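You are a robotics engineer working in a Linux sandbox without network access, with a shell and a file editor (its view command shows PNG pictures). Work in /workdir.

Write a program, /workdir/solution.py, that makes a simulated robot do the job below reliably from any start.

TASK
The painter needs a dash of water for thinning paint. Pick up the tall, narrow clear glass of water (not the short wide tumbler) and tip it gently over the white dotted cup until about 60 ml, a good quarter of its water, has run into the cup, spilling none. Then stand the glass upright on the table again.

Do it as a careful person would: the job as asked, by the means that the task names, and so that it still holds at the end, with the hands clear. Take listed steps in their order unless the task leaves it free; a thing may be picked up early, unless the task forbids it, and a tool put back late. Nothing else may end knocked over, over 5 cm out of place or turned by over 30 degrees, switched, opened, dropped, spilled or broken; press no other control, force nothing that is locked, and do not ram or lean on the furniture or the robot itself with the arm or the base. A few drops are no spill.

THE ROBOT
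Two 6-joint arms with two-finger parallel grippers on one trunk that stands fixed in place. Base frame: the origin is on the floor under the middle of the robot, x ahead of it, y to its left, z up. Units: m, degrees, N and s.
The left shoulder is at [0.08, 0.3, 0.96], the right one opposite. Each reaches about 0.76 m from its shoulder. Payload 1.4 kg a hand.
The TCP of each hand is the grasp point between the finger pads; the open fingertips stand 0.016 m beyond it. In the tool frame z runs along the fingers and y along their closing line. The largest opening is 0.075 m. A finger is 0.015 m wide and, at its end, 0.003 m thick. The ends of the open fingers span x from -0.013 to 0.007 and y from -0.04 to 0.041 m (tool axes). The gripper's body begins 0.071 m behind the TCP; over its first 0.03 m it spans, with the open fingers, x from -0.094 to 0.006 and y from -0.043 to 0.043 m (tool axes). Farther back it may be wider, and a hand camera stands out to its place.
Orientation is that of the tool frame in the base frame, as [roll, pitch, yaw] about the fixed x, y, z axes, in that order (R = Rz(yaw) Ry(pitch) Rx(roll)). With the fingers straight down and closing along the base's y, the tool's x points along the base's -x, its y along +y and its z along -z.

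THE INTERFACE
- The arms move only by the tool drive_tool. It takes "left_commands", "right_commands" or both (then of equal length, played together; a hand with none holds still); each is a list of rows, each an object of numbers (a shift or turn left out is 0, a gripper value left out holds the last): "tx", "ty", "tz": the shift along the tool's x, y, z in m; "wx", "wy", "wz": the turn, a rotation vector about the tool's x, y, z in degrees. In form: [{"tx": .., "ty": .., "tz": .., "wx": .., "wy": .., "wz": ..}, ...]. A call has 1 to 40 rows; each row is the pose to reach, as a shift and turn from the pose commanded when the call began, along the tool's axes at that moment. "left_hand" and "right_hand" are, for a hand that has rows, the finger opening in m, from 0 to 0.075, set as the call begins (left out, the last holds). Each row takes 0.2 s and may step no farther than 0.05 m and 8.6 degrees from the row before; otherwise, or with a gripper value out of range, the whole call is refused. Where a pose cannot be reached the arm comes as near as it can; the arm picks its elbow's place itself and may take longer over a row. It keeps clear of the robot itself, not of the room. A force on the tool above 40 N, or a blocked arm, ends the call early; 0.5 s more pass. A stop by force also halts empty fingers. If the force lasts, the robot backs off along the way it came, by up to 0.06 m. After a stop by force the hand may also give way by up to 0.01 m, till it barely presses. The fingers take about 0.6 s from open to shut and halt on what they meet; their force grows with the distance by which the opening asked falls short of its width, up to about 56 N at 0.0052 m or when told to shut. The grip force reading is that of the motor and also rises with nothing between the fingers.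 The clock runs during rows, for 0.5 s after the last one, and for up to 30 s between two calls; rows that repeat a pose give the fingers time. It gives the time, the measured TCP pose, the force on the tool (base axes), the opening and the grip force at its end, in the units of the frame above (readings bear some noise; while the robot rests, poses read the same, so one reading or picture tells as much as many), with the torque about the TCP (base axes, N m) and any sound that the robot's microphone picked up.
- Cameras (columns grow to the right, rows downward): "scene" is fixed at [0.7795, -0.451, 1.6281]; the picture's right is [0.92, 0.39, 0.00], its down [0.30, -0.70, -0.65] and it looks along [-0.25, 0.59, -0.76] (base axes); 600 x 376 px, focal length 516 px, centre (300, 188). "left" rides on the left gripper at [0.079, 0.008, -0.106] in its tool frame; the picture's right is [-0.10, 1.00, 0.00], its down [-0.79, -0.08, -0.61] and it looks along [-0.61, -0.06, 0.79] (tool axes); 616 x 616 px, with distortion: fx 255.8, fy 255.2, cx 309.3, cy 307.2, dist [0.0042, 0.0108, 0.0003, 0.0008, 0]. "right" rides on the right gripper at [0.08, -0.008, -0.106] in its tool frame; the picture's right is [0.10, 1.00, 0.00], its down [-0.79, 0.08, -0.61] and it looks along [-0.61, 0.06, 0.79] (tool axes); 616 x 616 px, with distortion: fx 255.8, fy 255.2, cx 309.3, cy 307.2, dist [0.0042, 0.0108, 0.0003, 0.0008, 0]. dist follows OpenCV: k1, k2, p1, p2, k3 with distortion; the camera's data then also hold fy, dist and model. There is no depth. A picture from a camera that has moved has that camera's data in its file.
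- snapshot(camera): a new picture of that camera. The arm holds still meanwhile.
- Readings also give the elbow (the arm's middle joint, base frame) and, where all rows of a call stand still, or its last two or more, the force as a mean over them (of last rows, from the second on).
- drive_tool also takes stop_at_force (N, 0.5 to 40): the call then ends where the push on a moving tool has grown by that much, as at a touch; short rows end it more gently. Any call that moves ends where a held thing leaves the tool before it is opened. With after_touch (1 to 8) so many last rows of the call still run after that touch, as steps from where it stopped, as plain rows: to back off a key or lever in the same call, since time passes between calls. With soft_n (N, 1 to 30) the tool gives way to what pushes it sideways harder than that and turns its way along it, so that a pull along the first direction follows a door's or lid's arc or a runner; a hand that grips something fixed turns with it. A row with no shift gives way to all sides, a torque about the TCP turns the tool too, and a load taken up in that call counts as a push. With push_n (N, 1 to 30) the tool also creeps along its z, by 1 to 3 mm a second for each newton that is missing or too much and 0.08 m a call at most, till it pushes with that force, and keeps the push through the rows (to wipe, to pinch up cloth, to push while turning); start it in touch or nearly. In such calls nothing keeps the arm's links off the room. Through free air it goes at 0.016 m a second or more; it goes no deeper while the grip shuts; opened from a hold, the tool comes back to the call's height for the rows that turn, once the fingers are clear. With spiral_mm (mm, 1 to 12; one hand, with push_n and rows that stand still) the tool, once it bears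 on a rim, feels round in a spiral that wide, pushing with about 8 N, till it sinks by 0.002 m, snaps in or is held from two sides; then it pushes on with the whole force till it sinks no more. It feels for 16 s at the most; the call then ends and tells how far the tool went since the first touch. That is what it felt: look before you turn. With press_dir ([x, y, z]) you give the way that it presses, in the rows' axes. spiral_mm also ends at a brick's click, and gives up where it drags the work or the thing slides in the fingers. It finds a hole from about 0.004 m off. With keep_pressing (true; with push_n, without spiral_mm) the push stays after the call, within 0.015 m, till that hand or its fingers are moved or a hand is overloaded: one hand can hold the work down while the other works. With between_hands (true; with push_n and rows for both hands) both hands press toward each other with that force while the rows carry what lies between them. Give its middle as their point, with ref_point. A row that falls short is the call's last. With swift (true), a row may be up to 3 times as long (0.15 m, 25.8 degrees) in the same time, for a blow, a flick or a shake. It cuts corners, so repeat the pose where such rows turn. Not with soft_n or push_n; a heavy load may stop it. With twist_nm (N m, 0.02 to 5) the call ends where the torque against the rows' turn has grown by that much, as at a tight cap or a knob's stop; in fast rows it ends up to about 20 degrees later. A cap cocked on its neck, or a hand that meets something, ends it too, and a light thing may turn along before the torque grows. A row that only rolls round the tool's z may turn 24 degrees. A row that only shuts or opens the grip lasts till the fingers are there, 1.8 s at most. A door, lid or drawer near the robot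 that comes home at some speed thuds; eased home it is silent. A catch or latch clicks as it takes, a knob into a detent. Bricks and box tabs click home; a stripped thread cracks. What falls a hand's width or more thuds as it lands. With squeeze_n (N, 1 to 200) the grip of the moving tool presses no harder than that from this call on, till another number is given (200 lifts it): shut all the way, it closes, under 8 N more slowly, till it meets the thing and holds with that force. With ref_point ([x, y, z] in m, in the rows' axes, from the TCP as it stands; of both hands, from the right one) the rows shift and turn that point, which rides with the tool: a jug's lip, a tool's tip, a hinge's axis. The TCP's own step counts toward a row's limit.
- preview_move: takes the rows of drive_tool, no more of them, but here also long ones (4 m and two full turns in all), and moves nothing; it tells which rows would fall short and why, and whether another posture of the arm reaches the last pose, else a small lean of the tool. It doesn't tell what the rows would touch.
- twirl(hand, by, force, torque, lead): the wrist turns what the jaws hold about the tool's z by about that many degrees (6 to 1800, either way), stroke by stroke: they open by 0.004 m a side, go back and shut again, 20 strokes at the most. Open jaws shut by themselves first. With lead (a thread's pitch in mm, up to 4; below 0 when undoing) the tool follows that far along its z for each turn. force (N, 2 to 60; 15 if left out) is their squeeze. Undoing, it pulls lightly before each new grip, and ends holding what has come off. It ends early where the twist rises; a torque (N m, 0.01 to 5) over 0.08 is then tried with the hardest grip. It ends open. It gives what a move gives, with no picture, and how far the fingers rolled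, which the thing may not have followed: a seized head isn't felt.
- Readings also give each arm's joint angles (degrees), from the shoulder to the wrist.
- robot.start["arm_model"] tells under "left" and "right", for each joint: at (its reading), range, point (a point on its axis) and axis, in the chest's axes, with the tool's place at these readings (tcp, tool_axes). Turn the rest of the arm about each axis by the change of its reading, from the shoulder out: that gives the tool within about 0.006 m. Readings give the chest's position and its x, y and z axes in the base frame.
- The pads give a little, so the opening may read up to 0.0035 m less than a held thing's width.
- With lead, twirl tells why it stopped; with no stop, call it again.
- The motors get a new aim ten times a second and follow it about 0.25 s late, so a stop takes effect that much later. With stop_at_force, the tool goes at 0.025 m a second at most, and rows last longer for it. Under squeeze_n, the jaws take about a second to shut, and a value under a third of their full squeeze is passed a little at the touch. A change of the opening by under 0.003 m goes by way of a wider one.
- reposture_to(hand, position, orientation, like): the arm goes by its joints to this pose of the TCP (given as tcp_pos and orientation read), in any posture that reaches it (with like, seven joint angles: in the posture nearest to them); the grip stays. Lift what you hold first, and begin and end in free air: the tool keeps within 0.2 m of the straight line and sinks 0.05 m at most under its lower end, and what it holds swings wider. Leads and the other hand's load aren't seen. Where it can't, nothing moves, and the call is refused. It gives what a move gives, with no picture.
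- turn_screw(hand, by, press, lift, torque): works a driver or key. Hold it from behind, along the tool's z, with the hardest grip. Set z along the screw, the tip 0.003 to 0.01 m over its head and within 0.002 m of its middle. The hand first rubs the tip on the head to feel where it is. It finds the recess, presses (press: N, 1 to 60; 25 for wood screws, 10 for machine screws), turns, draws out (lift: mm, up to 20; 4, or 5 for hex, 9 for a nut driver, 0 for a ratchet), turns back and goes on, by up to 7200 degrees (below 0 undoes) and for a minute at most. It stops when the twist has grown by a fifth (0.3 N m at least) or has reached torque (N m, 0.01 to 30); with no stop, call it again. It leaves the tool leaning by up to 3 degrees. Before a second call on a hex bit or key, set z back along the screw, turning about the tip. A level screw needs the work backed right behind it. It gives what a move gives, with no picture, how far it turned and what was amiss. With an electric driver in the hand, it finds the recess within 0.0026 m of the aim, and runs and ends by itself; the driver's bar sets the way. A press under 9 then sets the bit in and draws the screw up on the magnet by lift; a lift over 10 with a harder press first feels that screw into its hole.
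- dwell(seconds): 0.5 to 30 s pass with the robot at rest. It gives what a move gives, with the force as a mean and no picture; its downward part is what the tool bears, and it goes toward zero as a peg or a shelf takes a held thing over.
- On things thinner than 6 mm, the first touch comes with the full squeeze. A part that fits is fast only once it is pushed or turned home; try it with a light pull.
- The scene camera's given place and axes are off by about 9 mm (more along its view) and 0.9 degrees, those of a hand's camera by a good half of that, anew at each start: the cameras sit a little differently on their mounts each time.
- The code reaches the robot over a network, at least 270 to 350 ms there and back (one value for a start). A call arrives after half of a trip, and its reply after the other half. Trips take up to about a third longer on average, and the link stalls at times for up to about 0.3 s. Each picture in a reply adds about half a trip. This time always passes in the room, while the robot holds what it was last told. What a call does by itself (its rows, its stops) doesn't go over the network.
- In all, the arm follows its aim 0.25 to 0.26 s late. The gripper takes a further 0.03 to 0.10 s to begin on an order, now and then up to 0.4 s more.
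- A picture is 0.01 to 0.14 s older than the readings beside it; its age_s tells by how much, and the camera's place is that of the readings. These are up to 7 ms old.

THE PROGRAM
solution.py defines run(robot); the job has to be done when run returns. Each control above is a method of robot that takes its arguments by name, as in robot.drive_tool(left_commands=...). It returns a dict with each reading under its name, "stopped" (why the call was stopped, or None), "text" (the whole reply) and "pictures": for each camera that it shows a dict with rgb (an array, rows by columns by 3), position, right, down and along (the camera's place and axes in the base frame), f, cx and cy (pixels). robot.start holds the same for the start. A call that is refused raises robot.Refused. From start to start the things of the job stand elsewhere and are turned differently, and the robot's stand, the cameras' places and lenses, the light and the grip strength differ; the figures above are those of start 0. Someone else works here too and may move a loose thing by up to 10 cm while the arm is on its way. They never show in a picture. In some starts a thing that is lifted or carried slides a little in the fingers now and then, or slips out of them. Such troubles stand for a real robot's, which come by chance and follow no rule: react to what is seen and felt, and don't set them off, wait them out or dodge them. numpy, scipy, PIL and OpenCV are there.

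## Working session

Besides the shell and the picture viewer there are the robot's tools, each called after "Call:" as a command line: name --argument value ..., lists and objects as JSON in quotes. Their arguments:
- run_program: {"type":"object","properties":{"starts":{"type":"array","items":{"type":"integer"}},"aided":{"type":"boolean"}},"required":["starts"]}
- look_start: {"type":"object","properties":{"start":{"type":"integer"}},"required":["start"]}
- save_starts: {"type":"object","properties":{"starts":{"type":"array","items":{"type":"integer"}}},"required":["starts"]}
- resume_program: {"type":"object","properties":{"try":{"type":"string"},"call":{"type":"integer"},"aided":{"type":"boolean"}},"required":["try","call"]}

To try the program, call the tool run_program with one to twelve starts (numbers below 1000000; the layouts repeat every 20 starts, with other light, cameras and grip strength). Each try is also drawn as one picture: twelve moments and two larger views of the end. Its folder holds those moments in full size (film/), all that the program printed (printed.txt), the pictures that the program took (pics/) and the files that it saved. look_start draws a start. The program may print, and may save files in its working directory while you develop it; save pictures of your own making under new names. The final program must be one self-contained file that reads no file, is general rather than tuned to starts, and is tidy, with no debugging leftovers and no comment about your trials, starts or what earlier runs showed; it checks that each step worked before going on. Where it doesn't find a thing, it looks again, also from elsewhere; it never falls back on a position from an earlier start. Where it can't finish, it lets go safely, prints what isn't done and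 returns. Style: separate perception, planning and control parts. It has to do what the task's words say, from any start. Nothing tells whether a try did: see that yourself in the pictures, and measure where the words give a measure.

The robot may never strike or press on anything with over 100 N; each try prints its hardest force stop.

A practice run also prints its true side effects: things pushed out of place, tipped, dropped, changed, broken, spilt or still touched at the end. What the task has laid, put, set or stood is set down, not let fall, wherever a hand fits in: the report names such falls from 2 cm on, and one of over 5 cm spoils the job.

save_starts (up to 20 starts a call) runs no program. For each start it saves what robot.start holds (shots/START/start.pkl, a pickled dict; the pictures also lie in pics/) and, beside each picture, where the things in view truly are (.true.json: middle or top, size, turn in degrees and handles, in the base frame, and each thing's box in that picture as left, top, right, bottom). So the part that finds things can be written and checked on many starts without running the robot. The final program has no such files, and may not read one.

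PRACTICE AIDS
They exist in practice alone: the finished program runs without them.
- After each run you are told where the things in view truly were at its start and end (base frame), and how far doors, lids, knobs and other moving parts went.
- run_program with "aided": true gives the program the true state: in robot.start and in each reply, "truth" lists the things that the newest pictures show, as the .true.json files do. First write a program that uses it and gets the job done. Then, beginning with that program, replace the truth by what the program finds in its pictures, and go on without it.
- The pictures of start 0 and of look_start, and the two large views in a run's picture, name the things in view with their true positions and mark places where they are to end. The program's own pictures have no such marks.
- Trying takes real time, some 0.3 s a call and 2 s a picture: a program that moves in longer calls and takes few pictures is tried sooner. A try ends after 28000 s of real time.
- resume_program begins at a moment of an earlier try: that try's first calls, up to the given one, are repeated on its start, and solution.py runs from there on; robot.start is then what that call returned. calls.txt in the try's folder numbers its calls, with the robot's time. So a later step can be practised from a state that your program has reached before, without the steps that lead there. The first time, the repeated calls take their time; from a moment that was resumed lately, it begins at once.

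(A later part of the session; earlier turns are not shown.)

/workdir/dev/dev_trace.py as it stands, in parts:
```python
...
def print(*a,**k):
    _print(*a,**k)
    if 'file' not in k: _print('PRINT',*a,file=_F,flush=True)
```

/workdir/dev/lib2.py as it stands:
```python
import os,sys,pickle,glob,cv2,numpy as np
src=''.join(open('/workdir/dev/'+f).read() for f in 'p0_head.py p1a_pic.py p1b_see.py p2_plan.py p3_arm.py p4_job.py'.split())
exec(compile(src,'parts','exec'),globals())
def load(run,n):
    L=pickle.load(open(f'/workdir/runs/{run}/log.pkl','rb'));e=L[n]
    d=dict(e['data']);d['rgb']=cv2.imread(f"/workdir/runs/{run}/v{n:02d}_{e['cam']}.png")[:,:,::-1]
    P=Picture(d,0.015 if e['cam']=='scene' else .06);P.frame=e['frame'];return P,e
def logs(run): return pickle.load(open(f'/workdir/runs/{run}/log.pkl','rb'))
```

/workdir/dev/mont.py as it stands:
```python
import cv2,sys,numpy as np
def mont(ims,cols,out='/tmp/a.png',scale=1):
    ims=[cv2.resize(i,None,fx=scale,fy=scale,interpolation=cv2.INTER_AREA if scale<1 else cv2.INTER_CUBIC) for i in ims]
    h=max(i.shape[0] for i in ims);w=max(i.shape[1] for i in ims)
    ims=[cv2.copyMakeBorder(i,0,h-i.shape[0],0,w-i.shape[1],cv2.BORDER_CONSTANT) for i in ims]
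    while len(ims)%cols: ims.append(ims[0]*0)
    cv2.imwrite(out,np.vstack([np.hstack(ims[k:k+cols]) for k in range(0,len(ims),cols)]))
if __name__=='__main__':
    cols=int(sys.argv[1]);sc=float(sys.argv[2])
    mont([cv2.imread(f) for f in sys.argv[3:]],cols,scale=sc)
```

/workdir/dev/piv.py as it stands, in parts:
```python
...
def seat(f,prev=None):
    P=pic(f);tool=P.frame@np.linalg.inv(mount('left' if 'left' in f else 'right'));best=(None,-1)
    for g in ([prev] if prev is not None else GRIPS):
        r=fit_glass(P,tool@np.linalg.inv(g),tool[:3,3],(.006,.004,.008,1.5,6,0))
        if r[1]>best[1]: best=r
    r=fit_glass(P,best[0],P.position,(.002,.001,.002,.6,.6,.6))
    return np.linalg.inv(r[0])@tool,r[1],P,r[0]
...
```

View /tmp/v047.png

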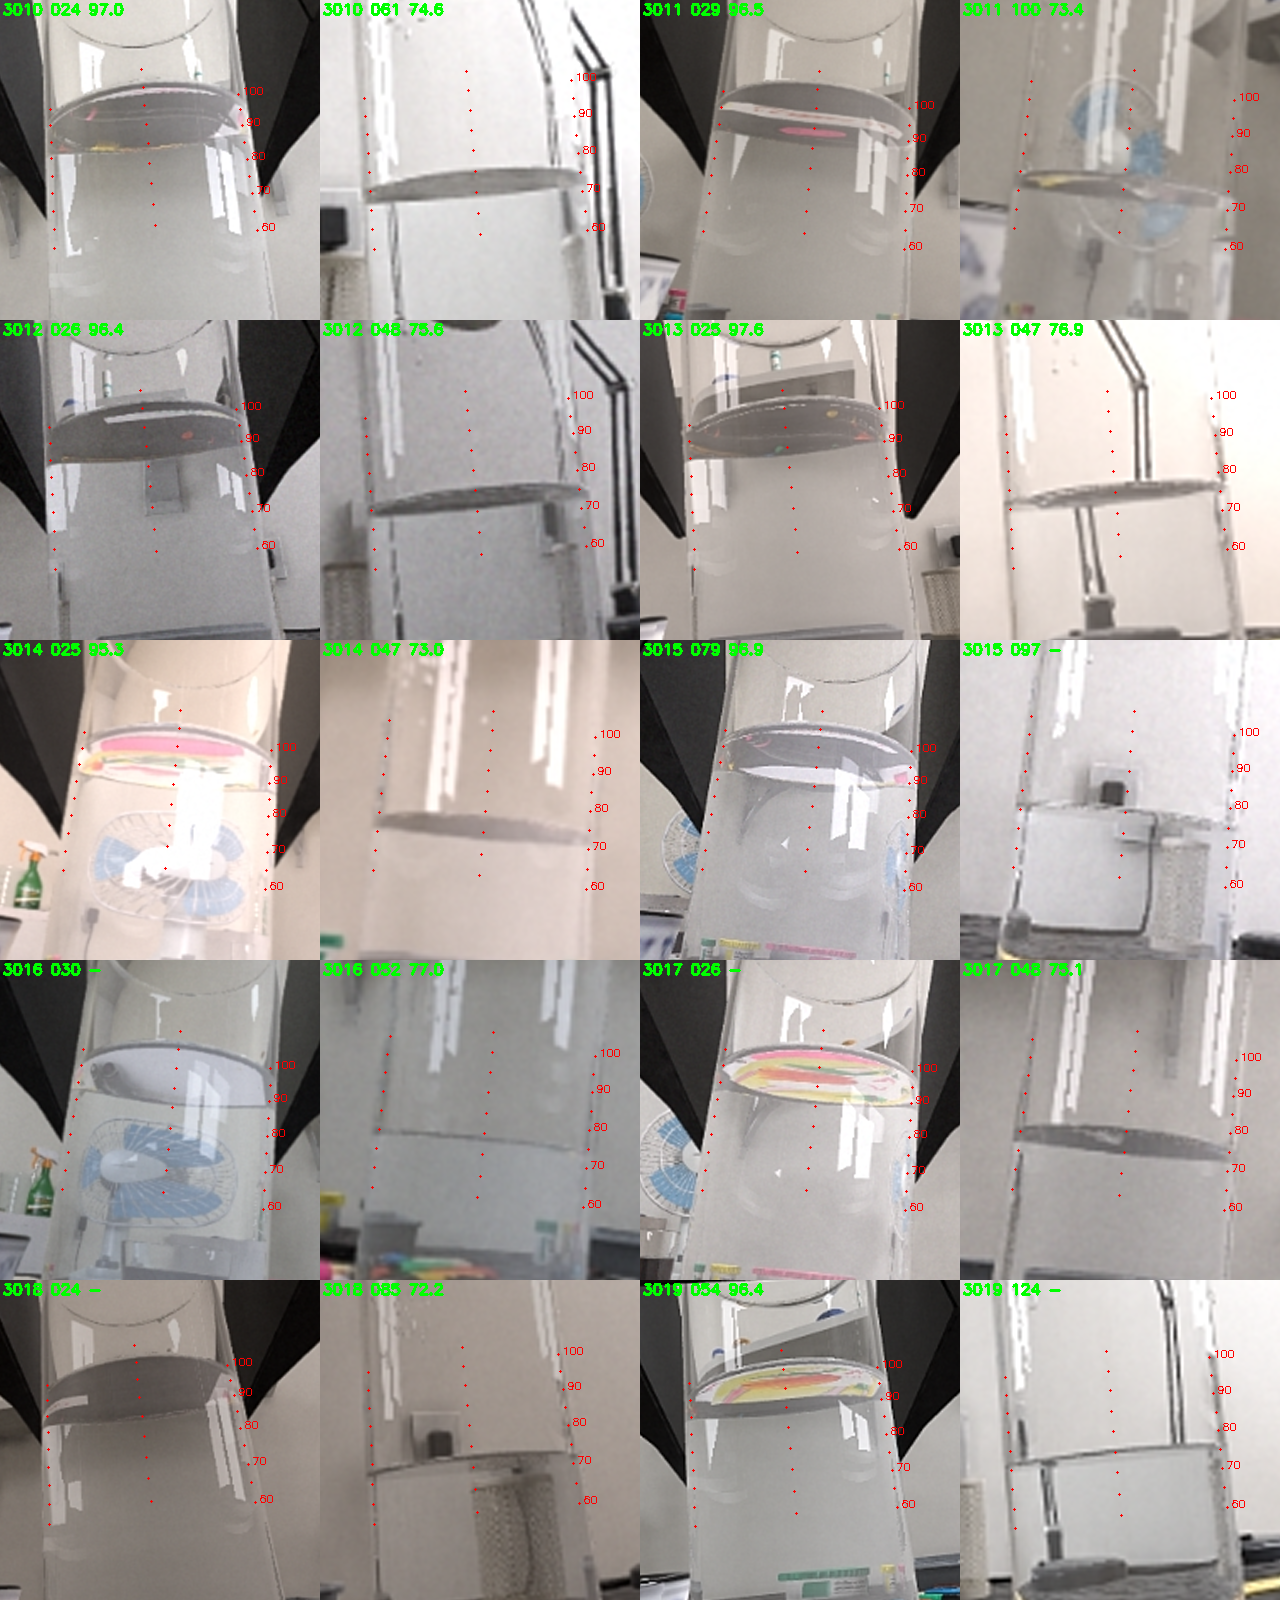

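View /tmp/p047.png

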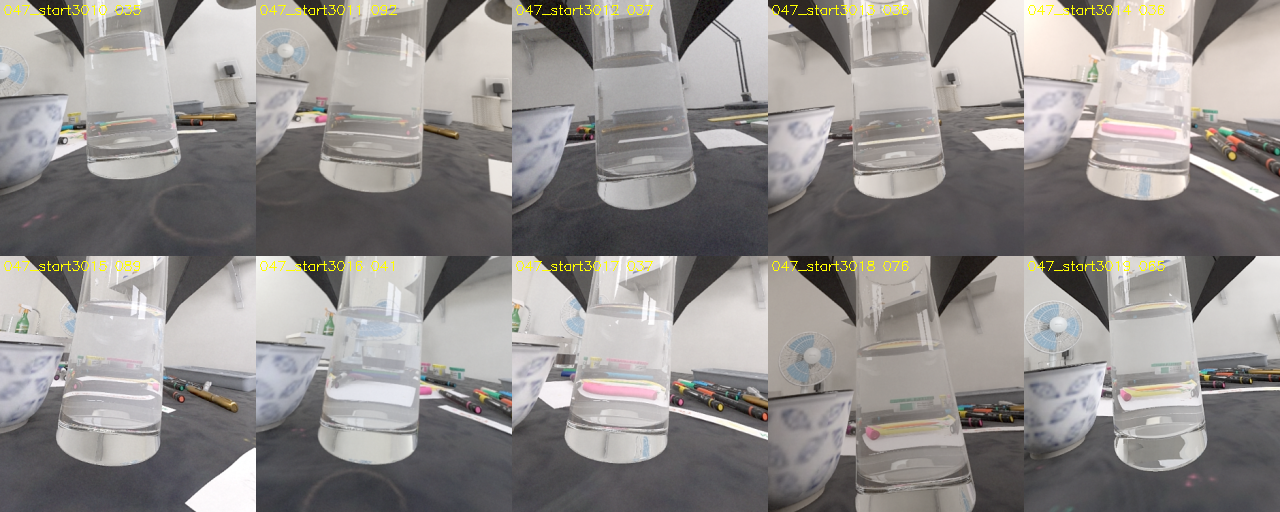

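```bash
cd /workdir/runs; for s in 3011 3018 3019; do echo == $s; cut -c1-110 047_start$s/calls.txt | awk '{printf "%s | ", $0} END {print ""}' | cut -c1-200; ls 047_start$s/pics | grep png | tr '\n' ' '; echo; done; ls ../dev; head -20 047_start3019/calls.txt | cut -c1-200
```

```text
== 3011
1 1.2 s reposture_to | 2 2.6 s reposture_to | 3 3.0 s snapshot | 4 12.7 s drive_tool | 5 13.1 s snapshot | 6 17.1 s snapshot | 7 22.5 s drive_tool | 8 22.9 s snapshot | 9 26.7 s drive_tool | 10 27.1 s
000_left.png 000_right.png 000_scene.png 003_scene.png 006_scene.png 007_right.png 010_right.png 012_right.png 015_right.png 017_right.png 020_right.png 022_right.png 025_right.png 026_scene.png 029_right.png 030_scene.png 033_right.png 036_scene.png 039_right.png 040_scene.png 043_right.png 046_scene.png 048_right.png 051_right.png 055_right.png 060_scene.png 063_scene.png 064_right.png 067_right.png 069_right.png 072_right.png 074_right.png 077_right.png 079_right.png 080_scene.png 082_right.png 083_scene.png 085_right.png 088_right.png 092_right.png 094_right.png 097_right.png 100_right.png 
== 3018
1 1.2 s reposture_to | 2 2.6 s reposture_to | 3 2.9 s snapshot | 4 11.5 s drive_tool | 5 11.8 s snapshot | 6 16.4 s snapshot | 7 21.6 s drive_tool | 8 21.9 s snapshot | 9 25.6 s drive_tool | 10 25.9 s
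000_left.png 000_right.png 000_scene.png 003_scene.png 006_scene.png 007_left.png 010_left.png 012_left.png 015_left.png 017_left.png 020_left.png 021_scene.png 024_left.png 025_scene.png 028_left.png 031_scene.png 034_left.png 037_left.png 041_left.png 046_scene.png 049_scene.png 050_left.png 053_left.png 055_left.png 058_left.png 060_left.png 063_left.png 064_scene.png 066_left.png 067_scene.png 069_left.png 072_left.png 076_left.png 079_left.png 081_left.png 085_left.png 
== 3019
1 1.3 s reposture_to | 2 2.7 s reposture_to | 3 3.1 s snapshot | 4 12.6 s drive_tool | 5 13.0 s snapshot | 6 17.3 s snapshot | 7 22.4 s drive_tool | 8 22.8 s snapshot | 9 27.0 s drive_tool | 10 27.5 s
000_left.png 000_right.png 000_scene.png 003_scene.png 006_scene.png 007_left.png 010_left.png 012_left.png 015_left.png 018_left.png 021_left.png 022_left.png 027_left.png 032_scene.png 035_scene.png 036_left.png 039_left.png 041_left.png 045_left.png 047_left.png 050_left.png 051_scene.png 054_left.png 055_scene.png 057_left.png 060_left.png 065_left.png 066_scene.png 068_left.png 069_scene.png 071_left.png 074_left.png 078_left.png 080_left.png 084_left.png 088_scene.png 090_scene.png 091_left.png 093_left.png 096_left.png 098_left.png 100_left.png 103_left.png 104_scene.png 106_left.png 107_scene.png 109_left.png 112_left.png 116_left.png 118_left.png 120_left.png 124_left.png 
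ad1.py
ad2.py
ad3.py
ad4.py
ad5.py
ad6.py
an1.py
an2.py
c1.py
cam.py
cs1.py
cs2.py
cs3.py
cupset.py
data.py
dev_log.py
dev_trace.py
devlib.py
drops.py
e1.py
e2.py
e3.py
e4.py
e5.py
e6.py
e7.py
f1.py
final_v1.py
final_v2.py
final_v3.py
fits.pkl
g1.py
g2.pkl
g2.py
gaps.sh
hk.py
hk0.py
hookA.py
hookB.py
hookC.py
kin.py
last.py
lay.pkl
lib2.py
mk.sh
mkx.py
mont.py
mot.py
moved.py
mv1.py
mv2.py
near.py
o1.pkl
o1.py
p0_head.py
p1a_old.py
p1a_pic.py
p1b_see.py
p2_old.py
p2_plan.py
p2_plan_v1.bak
p2_plan_v2.bak
p3_arm.py
p3_arm_v1.bak
p3_arm_v2.bak
p3_old.py
p4_job.py
p4_job_v1.bak
p4_job_v2.bak
piv.py
prof.pkl
pud.py
pud1.py
qc.py
s1.py
s2.py
seats.py
seq.py
sm.sh
sum.sh
t1.py
t2.py
t3.py
t4.py
t5.py
th1.py
th2.py
tl1.py
tl2.py
tmp_hook.py
top.py
v6.py
v7.py
verify.py
w1.py
w2.py
w3.py
wl1.py
wl2.py
wl3.py
wl4.py
x.sh
xp1.py
xp_head.py
z1.py
z2.py
z3.py
z4.py
z5.py
1 1.3 s reposture_to
2 2.7 s reposture_to
3 3.1 s snapshot
4 12.6 s drive_tool
5 13.0 s snapshot
6 17.3 s snapshot
7 22.4 s drive_tool
8 22.8 s snapshot
9 27.0 s drive_tool
10 27.5 s snapshot
11 31.4 s drive_tool
12 31.9 s snapshot
13 36.3 s drive_tool
14 36.7 s snapshot
15 44.4 s drive_tool
16 44.8 s snapshot
17 50.9 s snapshot
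18 57.5 s drive_tool
19 60.4 s drive_tool
20 60.8 s snapshot
```

```bash
cd /workdir/runs; python - <<'E'
import cv2, numpy as np
rows=[('3011',['025_right','029_right','033_right','039_right','043_right']),
('3018',['020_left','024_left','028_left','034_left','037_left']),
('3019',['054_left','060_left','065_left','071_left','074_left']),
('3019',['078_left','106_left','109_left','112_left','116_left'])]
out=[]
for s,ns in rows:
    r=[]
    for n in ns:
        im=cv2.imread(f'047_start{s}/pics/{n}.png'); im=cv2.resize(im,(320,320),interpolation=cv2.INTER_AREA)
        cv2.putText(im,f'{s} {n}',(4,16),0,0.55,(0,255,0),2); r.append(im)
    out.append(np.hstack(r))
cv2.imwrite('/tmp/a.png',np.vstack(out))
E
```

```text
(no output)
```

View /tmp/a.png

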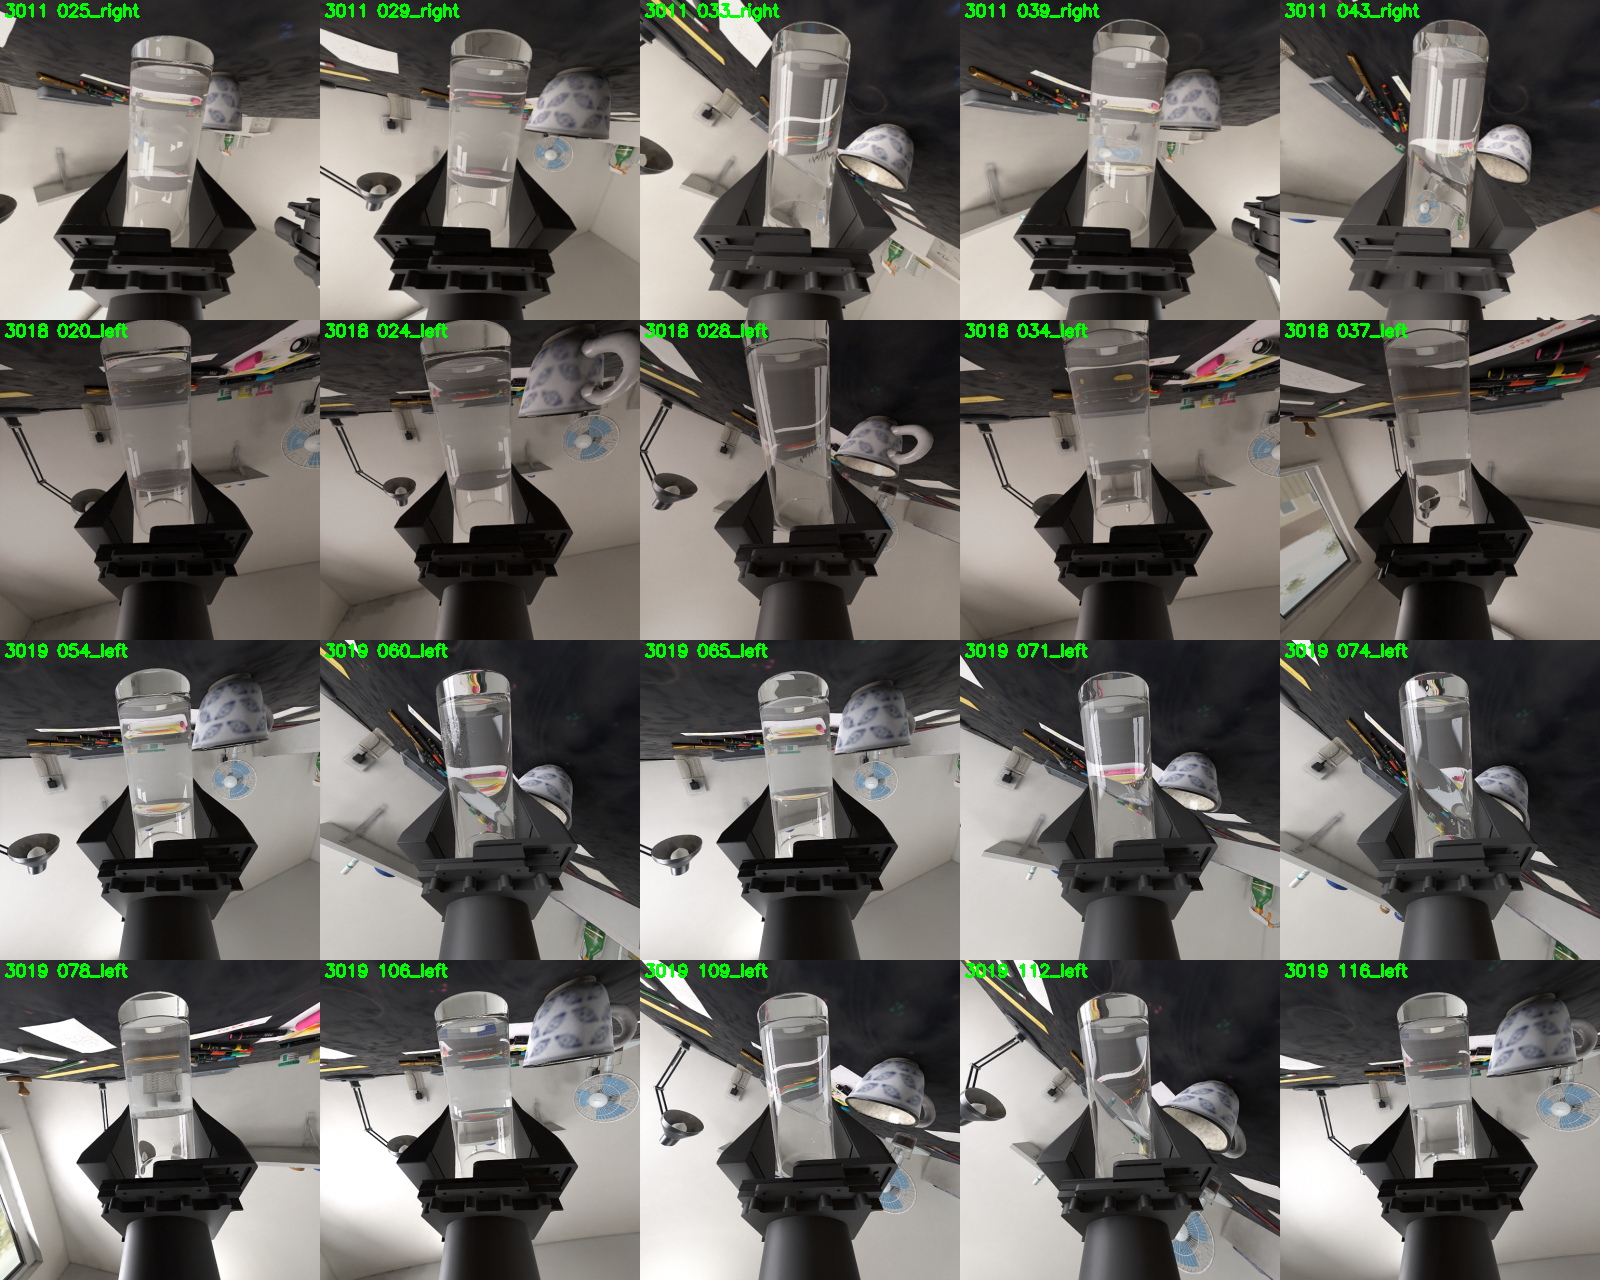

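```bash
cd /workdir/dev; cat seats.py | head -40; OMP_NUM_THREADS=1 timeout 550 python seats.py ../runs/047_start3011 ../runs/047_start3018 ../runs/047_start3019 2>&1 | cut -c1-220 | tail -70
```

```text
import sys,pickle,numpy as np,os
for r in sys.argv[1:]:
    if not os.path.exists(r+'/log.pkl'): continue
    L=pickle.load(open(r+'/log.pkl','rb'));out=[];last=None
    for e in L:
        g=e['grip']
        if g is None or e['cam']=='scene': continue
        s=f"{np.degrees(np.arcsin(-g[2,2])):.0f}/{g[2,3]*1e3:.0f}/{g[0,3]*1e3:.0f}"
        out.append((f"[{e['tilt']:.0f}]" if e['tilt'] else '')+(s if s!=last else '='));last=s
    print(os.path.basename(r),' '.join(out[:14]))
```

```bash
cd /workdir/dev; cat verify.py; cat piv.py | head -50
```

```text
# usage: verify.py run...  : glass before and after (first / last in-hand picture, and the released one), with a mm scale
exec(open('/workdir/dev/lib2.py').read())
from mont import mont
import json,re
from multiprocessing import Pool
def pic(f):
    d=json.load(open(f[:-4]+'.json'));d['rgb']=cv2.imread(f)[:,:,::-1];return Picture(d,.06)
def mount(hand):
    s=1 if hand=='left' else -1
    return pose(nearest_rotation(np.array([(-.1*s,1,0),(-.79,-.08*s,-.61),(-.61,-.06*s,.79)]).T),(.079,.008*s,-.106))
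def find(f,back):
    P=pic(f);tool=P.frame@np.linalg.inv(mount('left' if 'left' in f else 'right'));best=(None,-1)
    for g in GRIPS:
        e=tool@np.linalg.inv(backed_off(g,back))
        r=fit_glass(P,e,P.position if back else tool[:3,3],(.012,.004,.012,2.5,3,3 if back else 0))
        if r[1]>best[1]: best=r
    r=fit_glass(P,best[0],P.position,(.002,.001,.002,.6,.6,.6))
    return P,r[0],r[1]
def crop(f,back,guess,label,size=320):
    P,G,s=find(f,back);lv=water_level(P,G,guess)
    im=cv2.imread(f);b=Body(G[None,:3,3],G[:3,2],P.position)
    pts=P.project(np.vstack([b.points(.034,h,FULL_TURN)[0] for h in (.045,.115)]))
    c=(pts.min(0)+pts.max(0))/2;r=(pts.max(0)-pts.min(0)).max()/2*1.05;k=size/(2*r)
    M=np.array([[-k,0,size/2+k*c[0]],[0,-k,size/2+k*c[1]]])
    o=cv2.warpAffine(im,M,(size,size),flags=cv2.INTER_CUBIC)
    for h in range(60,101,5):
        p=P.project(b.front_arc(inner_radius(h/1e3),h/1e3))[0]@M[:,:2].T+M[:,2]
        for q in (p[0],p[-1],p[10]): cv2.circle(o,tuple(np.int32(q)),1,(0,0,255),-1)
        if h%10==0: cv2.putText(o,str(h),tuple(np.int32(p[0]+(4,0))),0,.35,(0,0,255))
    cv2.putText(o,f'{label} {os.path.basename(f)[:3]} '+(f'{lv*1e3:.1f}' if lv else '-'),(2,14),0,.5,(0,255,0),2)
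    return o,lv,s
def one(r):
    r=r.rstrip('/');fs=sorted(f for f in glob.glob(r+'/pics/*.png'));hands=[f for f in fs if 'scene' not in f and '/000_' not in f]
    # tipped pictures: the camera's right axis is far from level
    tipped=[i for i,f in enumerate(hands) if abs(json.load(open(f[:-4]+'.json'))['right'][2])>.3]
    first=hands[tipped[0]-1];lab=r.split('start')[-1]
    a=crop(first,0,.0966,lab);h=crop(hands[-2],0,.075,lab);b=crop(hands[-1],.10,.075,lab)
    ml=water_ml(a[1])-water_ml(b[1]) if a[1] and b[1] else np.nan
    print(lab,f'before {a[1] or 0:.4f} after {b[1] or 0:.4f} -> {ml:.0f} ml; in hand {h[1] or 0:.4f} (fits {a[2]:.2f} {b[2]:.2f} {h[2]:.2f});',open(r+'/printed.txt').read().replace('\n',' '),flush=True)
    return [a[0],b[0]]
if __name__=='__main__':
    with Pool(2) as p: ims=sum(p.map(one,sys.argv[1:]),[])
    mont(ims,4)
# seat of the glass before / at the tipped looks / after the first pour
exec(open('/workdir/dev/verify.py').read().split("def crop")[0])
def seat(f,prev=None):
    P=pic(f);tool=P.frame@np.linalg.inv(mount('left' if 'left' in f else 'right'));best=(None,-1)
    for g in ([prev] if prev is not None else GRIPS):
        r=fit_glass(P,tool@np.linalg.inv(g),tool[:3,3],(.006,.004,.008,1.5,6,0))
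        if r[1]>best[1]: best=r
    r=fit_glass(P,best[0],P.position,(.002,.001,.002,.6,.6,.6))
    return np.linalg.inv(r[0])@tool,r[1],P,r[0]
def one(r):
    r=r.rstrip('/');hands=[f for f in sorted(glob.glob(r+'/pics/*.png')) if 'scene' not in f and '/000_' not in f]
    tipped=[i for i,f in enumerate(hands) if abs(json.load(open(f[:-4]+'.json'))['right'][2])>.3]
    k=[i for i in tipped if i+1 not in tipped and i-1 in tipped]
    if not k: return
    k=k[0];a=seat(hands[k-2]);m=seat(hands[k],a[0]);b=seat(hands[k+1],a[0])
    l0=water_level(a[2],a[3],.0966);l1=water_level(b[2],b[3],.075)
    up=m[3][:3,:3].T@Z_AXIS;tool=m[3]@m[0];fw=m[0][:3,2];fw=unit(fw*(1,1,0));spin=np.degrees(np.arccos(-unit(up*(1,1,0))@fw))
    d=lambda g:f"{np.degrees(np.arcsin(-g[0][2,2])):5.1f}° h{g[0][2,3]*1e3:3.0f} d{g[0][0,3]*1e3:3.0f} ({g[1]:.2f})"
    print(os.path.basename(r),hands[k][-9:-4].strip('_'),f'spin {spin:.0f} |',d(a),'|',d(m),'|',d(b),f'| ml {water_ml(l0)-water_ml(l1):.0f}' if l0 and l1 else '',flush=True)
with Pool(2) as p: p.map(one,sys.argv[1:],1)
```

```bash
cd /workdir/dev; cat > slide.py <<'E'
exec(open('/workdir/dev/piv.py').read().split("def one")[0])
def go(a):
    s,n=a;g=seat(f'/workdir/runs/047_start{s}/pics/{n}.png')
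    return f"{s} {n} pitch {np.degrees(np.arcsin(-g[0][2,2])):5.1f} h{g[0][2,3]*1e3:4.0f} d{g[0][0,3]*1e3:3.0f} ({g[1]:.2f})"
jobs=[('3011',n+'_right') for n in '022 025 029 033 039 043 048 051'.split()]+[('3018',n+'_left') for n in '017 020 024 028 034 037'.split()]+[('3019',n+'_left') for n in '018 021 022 047 050 054 065 068 078'.split()]
with Pool(2) as p: print('\n'.join(p.map(go,jobs,1)))
E
OMP_NUM_THREADS=1 python slide.py; cd ..; md5sum solution.py; python -m pyflakes solution.py 2>&1 | head; grep -nE "open\(|pickle|truth|imwrite|start [0-9]" solution.py
```

```text
3011 022_right pitch  19.7 h  81 d  8 (0.57)
3011 025_right pitch  20.0 h  81 d  8 (0.58)
3011 029_right pitch  22.1 h  83 d  8 (0.56)
3011 033_right pitch  25.1 h  88 d  8 (0.56)
3011 039_right pitch  27.3 h  90 d  8 (0.58)
3011 043_right pitch  27.6 h  90 d  8 (0.58)
3011 048_right pitch  27.4 h  90 d  8 (0.59)
3011 051_right pitch  27.6 h  90 d  8 (0.56)
3018 017_left pitch  10.5 h  97 d -4 (0.59)
3018 020_left pitch  10.9 h  98 d -3 (0.49)
3018 024_left pitch  12.1 h  98 d -3 (0.54)
3018 028_left pitch  15.2 h 106 d -3 (0.46)
3018 034_left pitch  15.2 h 109 d -3 (0.39)
3018 037_left pitch  15.1 h 109 d -3 (0.42)
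3019 018_left pitch  20.1 h  88 d -4 (0.50)
3019 021_left pitch  10.5 h  88 d -3 (0.30)
3019 022_left pitch  10.7 h  88 d -3 (0.30)
3019 047_left pitch  21.4 h  90 d -3 (0.51)
3019 050_left pitch  20.9 h  89 d -3 (0.52)
3019 054_left pitch  21.2 h  90 d -3 (0.53)
3019 065_left pitch  24.8 h  90 d -4 (0.57)
3019 068_left pitch  24.8 h  90 d -4 (0.56)
3019 078_left pitch  24.9 h  90 d -3 (0.55)
79693904287f85f91f78c803ed5cf33b  solution.py
python3.13: No module named pyflakes
```

```bash
cd /workdir/runs; ls 047_start3015/pics | grep png | tr '\n' ' '; python - <<'E'
import cv2, numpy as np, glob, os
def hands(s): return [f for f in sorted(glob.glob(f'047_start{s}/pics/*.png')) if 'scene' not in f and '/000_' not in f]
fs=hands(3015)[4:19]+hands(3019)[4:9]
ims=[]
for f in fs:
    im=cv2.resize(cv2.imread(f)[::-1,::-1].copy(),(300,300),interpolation=cv2.INTER_AREA)
    cv2.putText(im,f[9:13]+' '+os.path.basename(f)[:3],(4,16),0,0.55,(0,255,0),2); ims.append(im)
cv2.imwrite('/tmp/a.png',np.vstack([np.hstack(ims[i:i+5]) for i in range(0,20,5)]))
E
```

```text
000_left.png 000_right.png 000_scene.png 003_scene.png 006_scene.png 007_right.png 010_right.png 012_right.png 015_right.png 017_right.png 020_right.png 021_right.png 026_right.png 031_scene.png 034_scene.png 035_right.png 038_right.png 041_right.png 043_right.png 046_right.png 049_right.png 050_right.png 054_right.png 059_scene.png 062_scene.png 063_right.png 066_right.png 068_right.png 071_right.png 073_right.png 076_right.png 077_scene.png 079_right.png 080_scene.png 082_right.png 085_right.png 089_right.png 091_right.png 094_right.png 097_right.png 
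```

View /tmp/a.png

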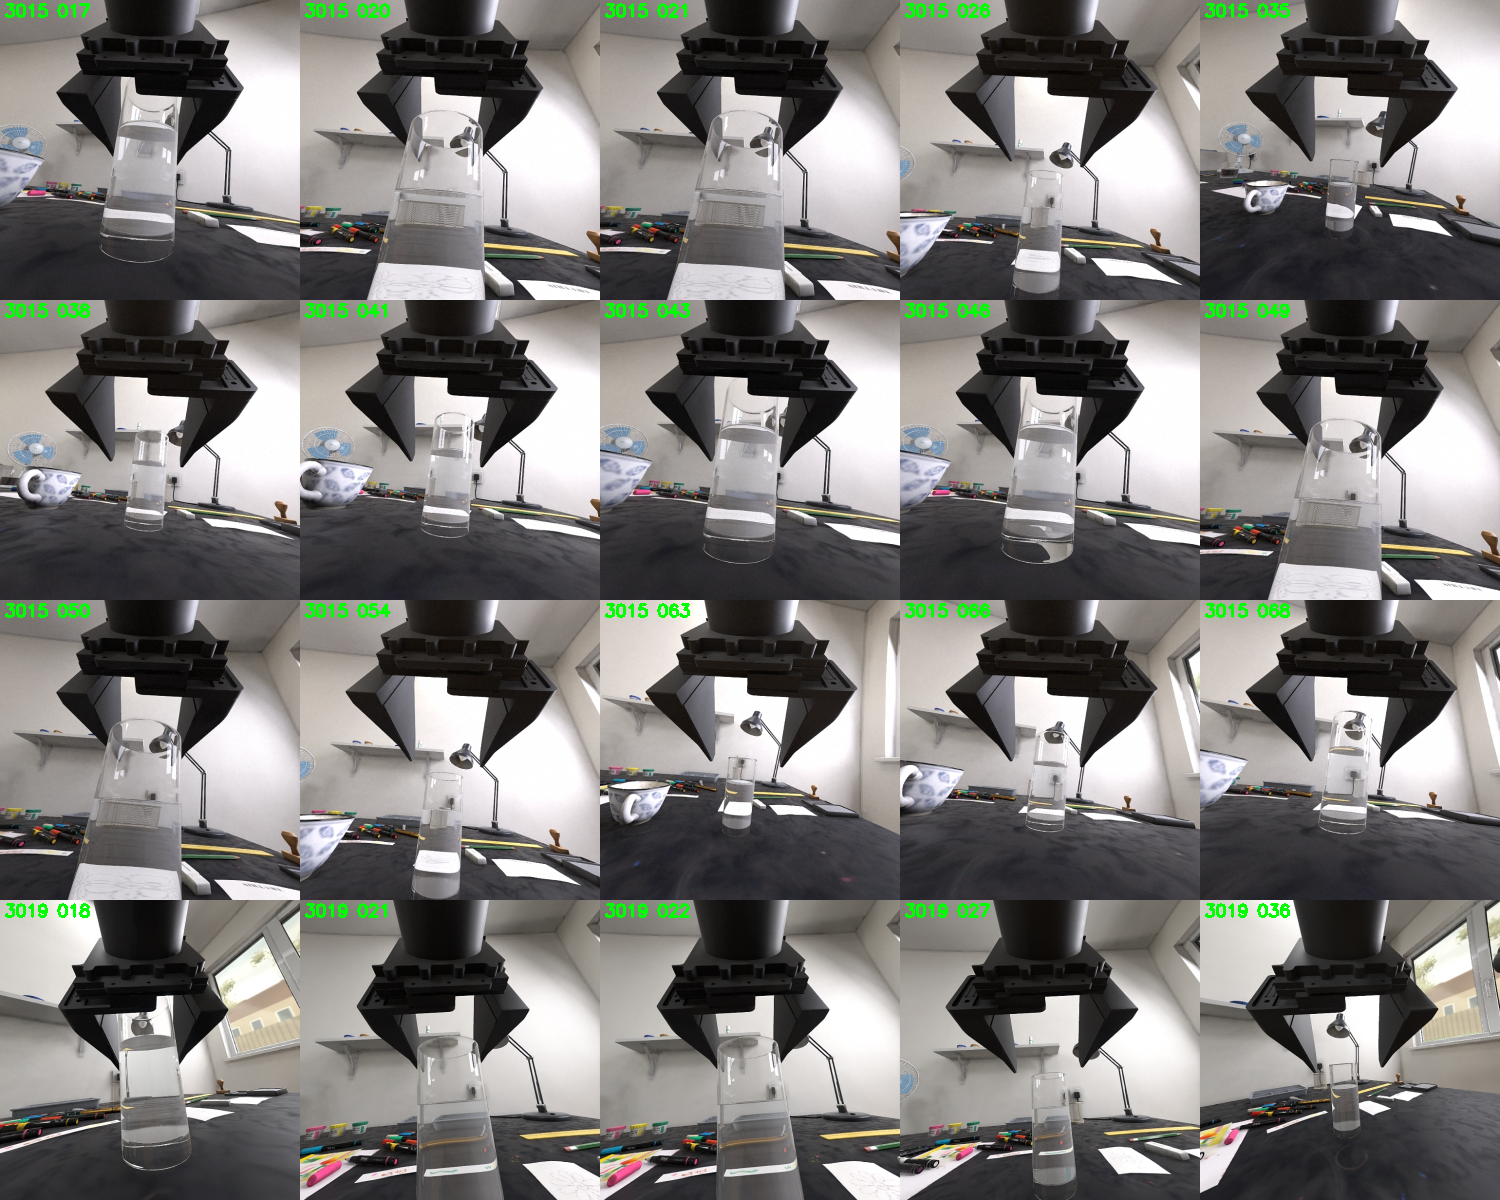

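View /workdir/runs/047_start3019/film.png

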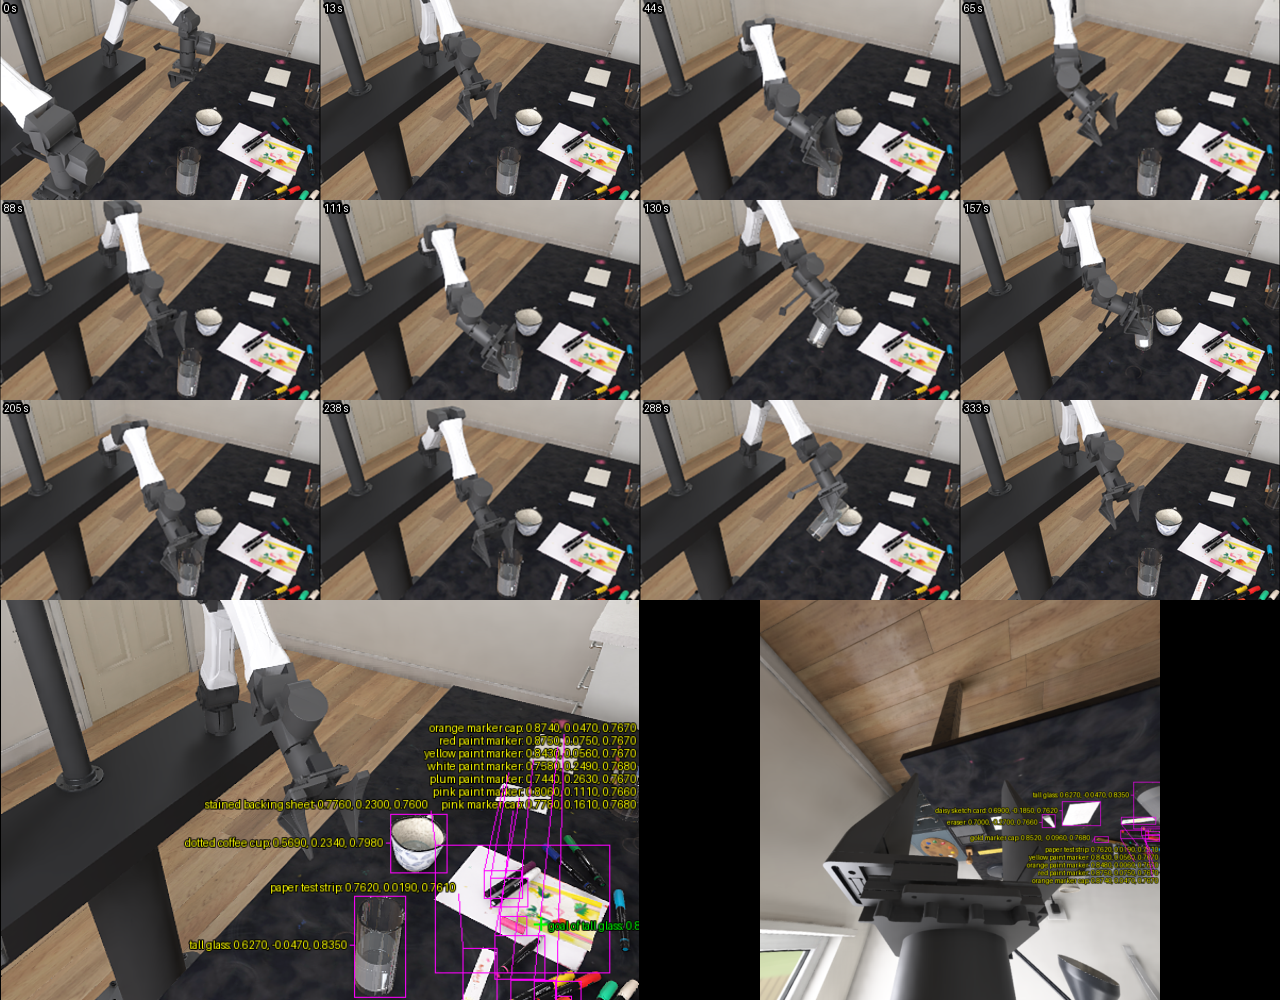

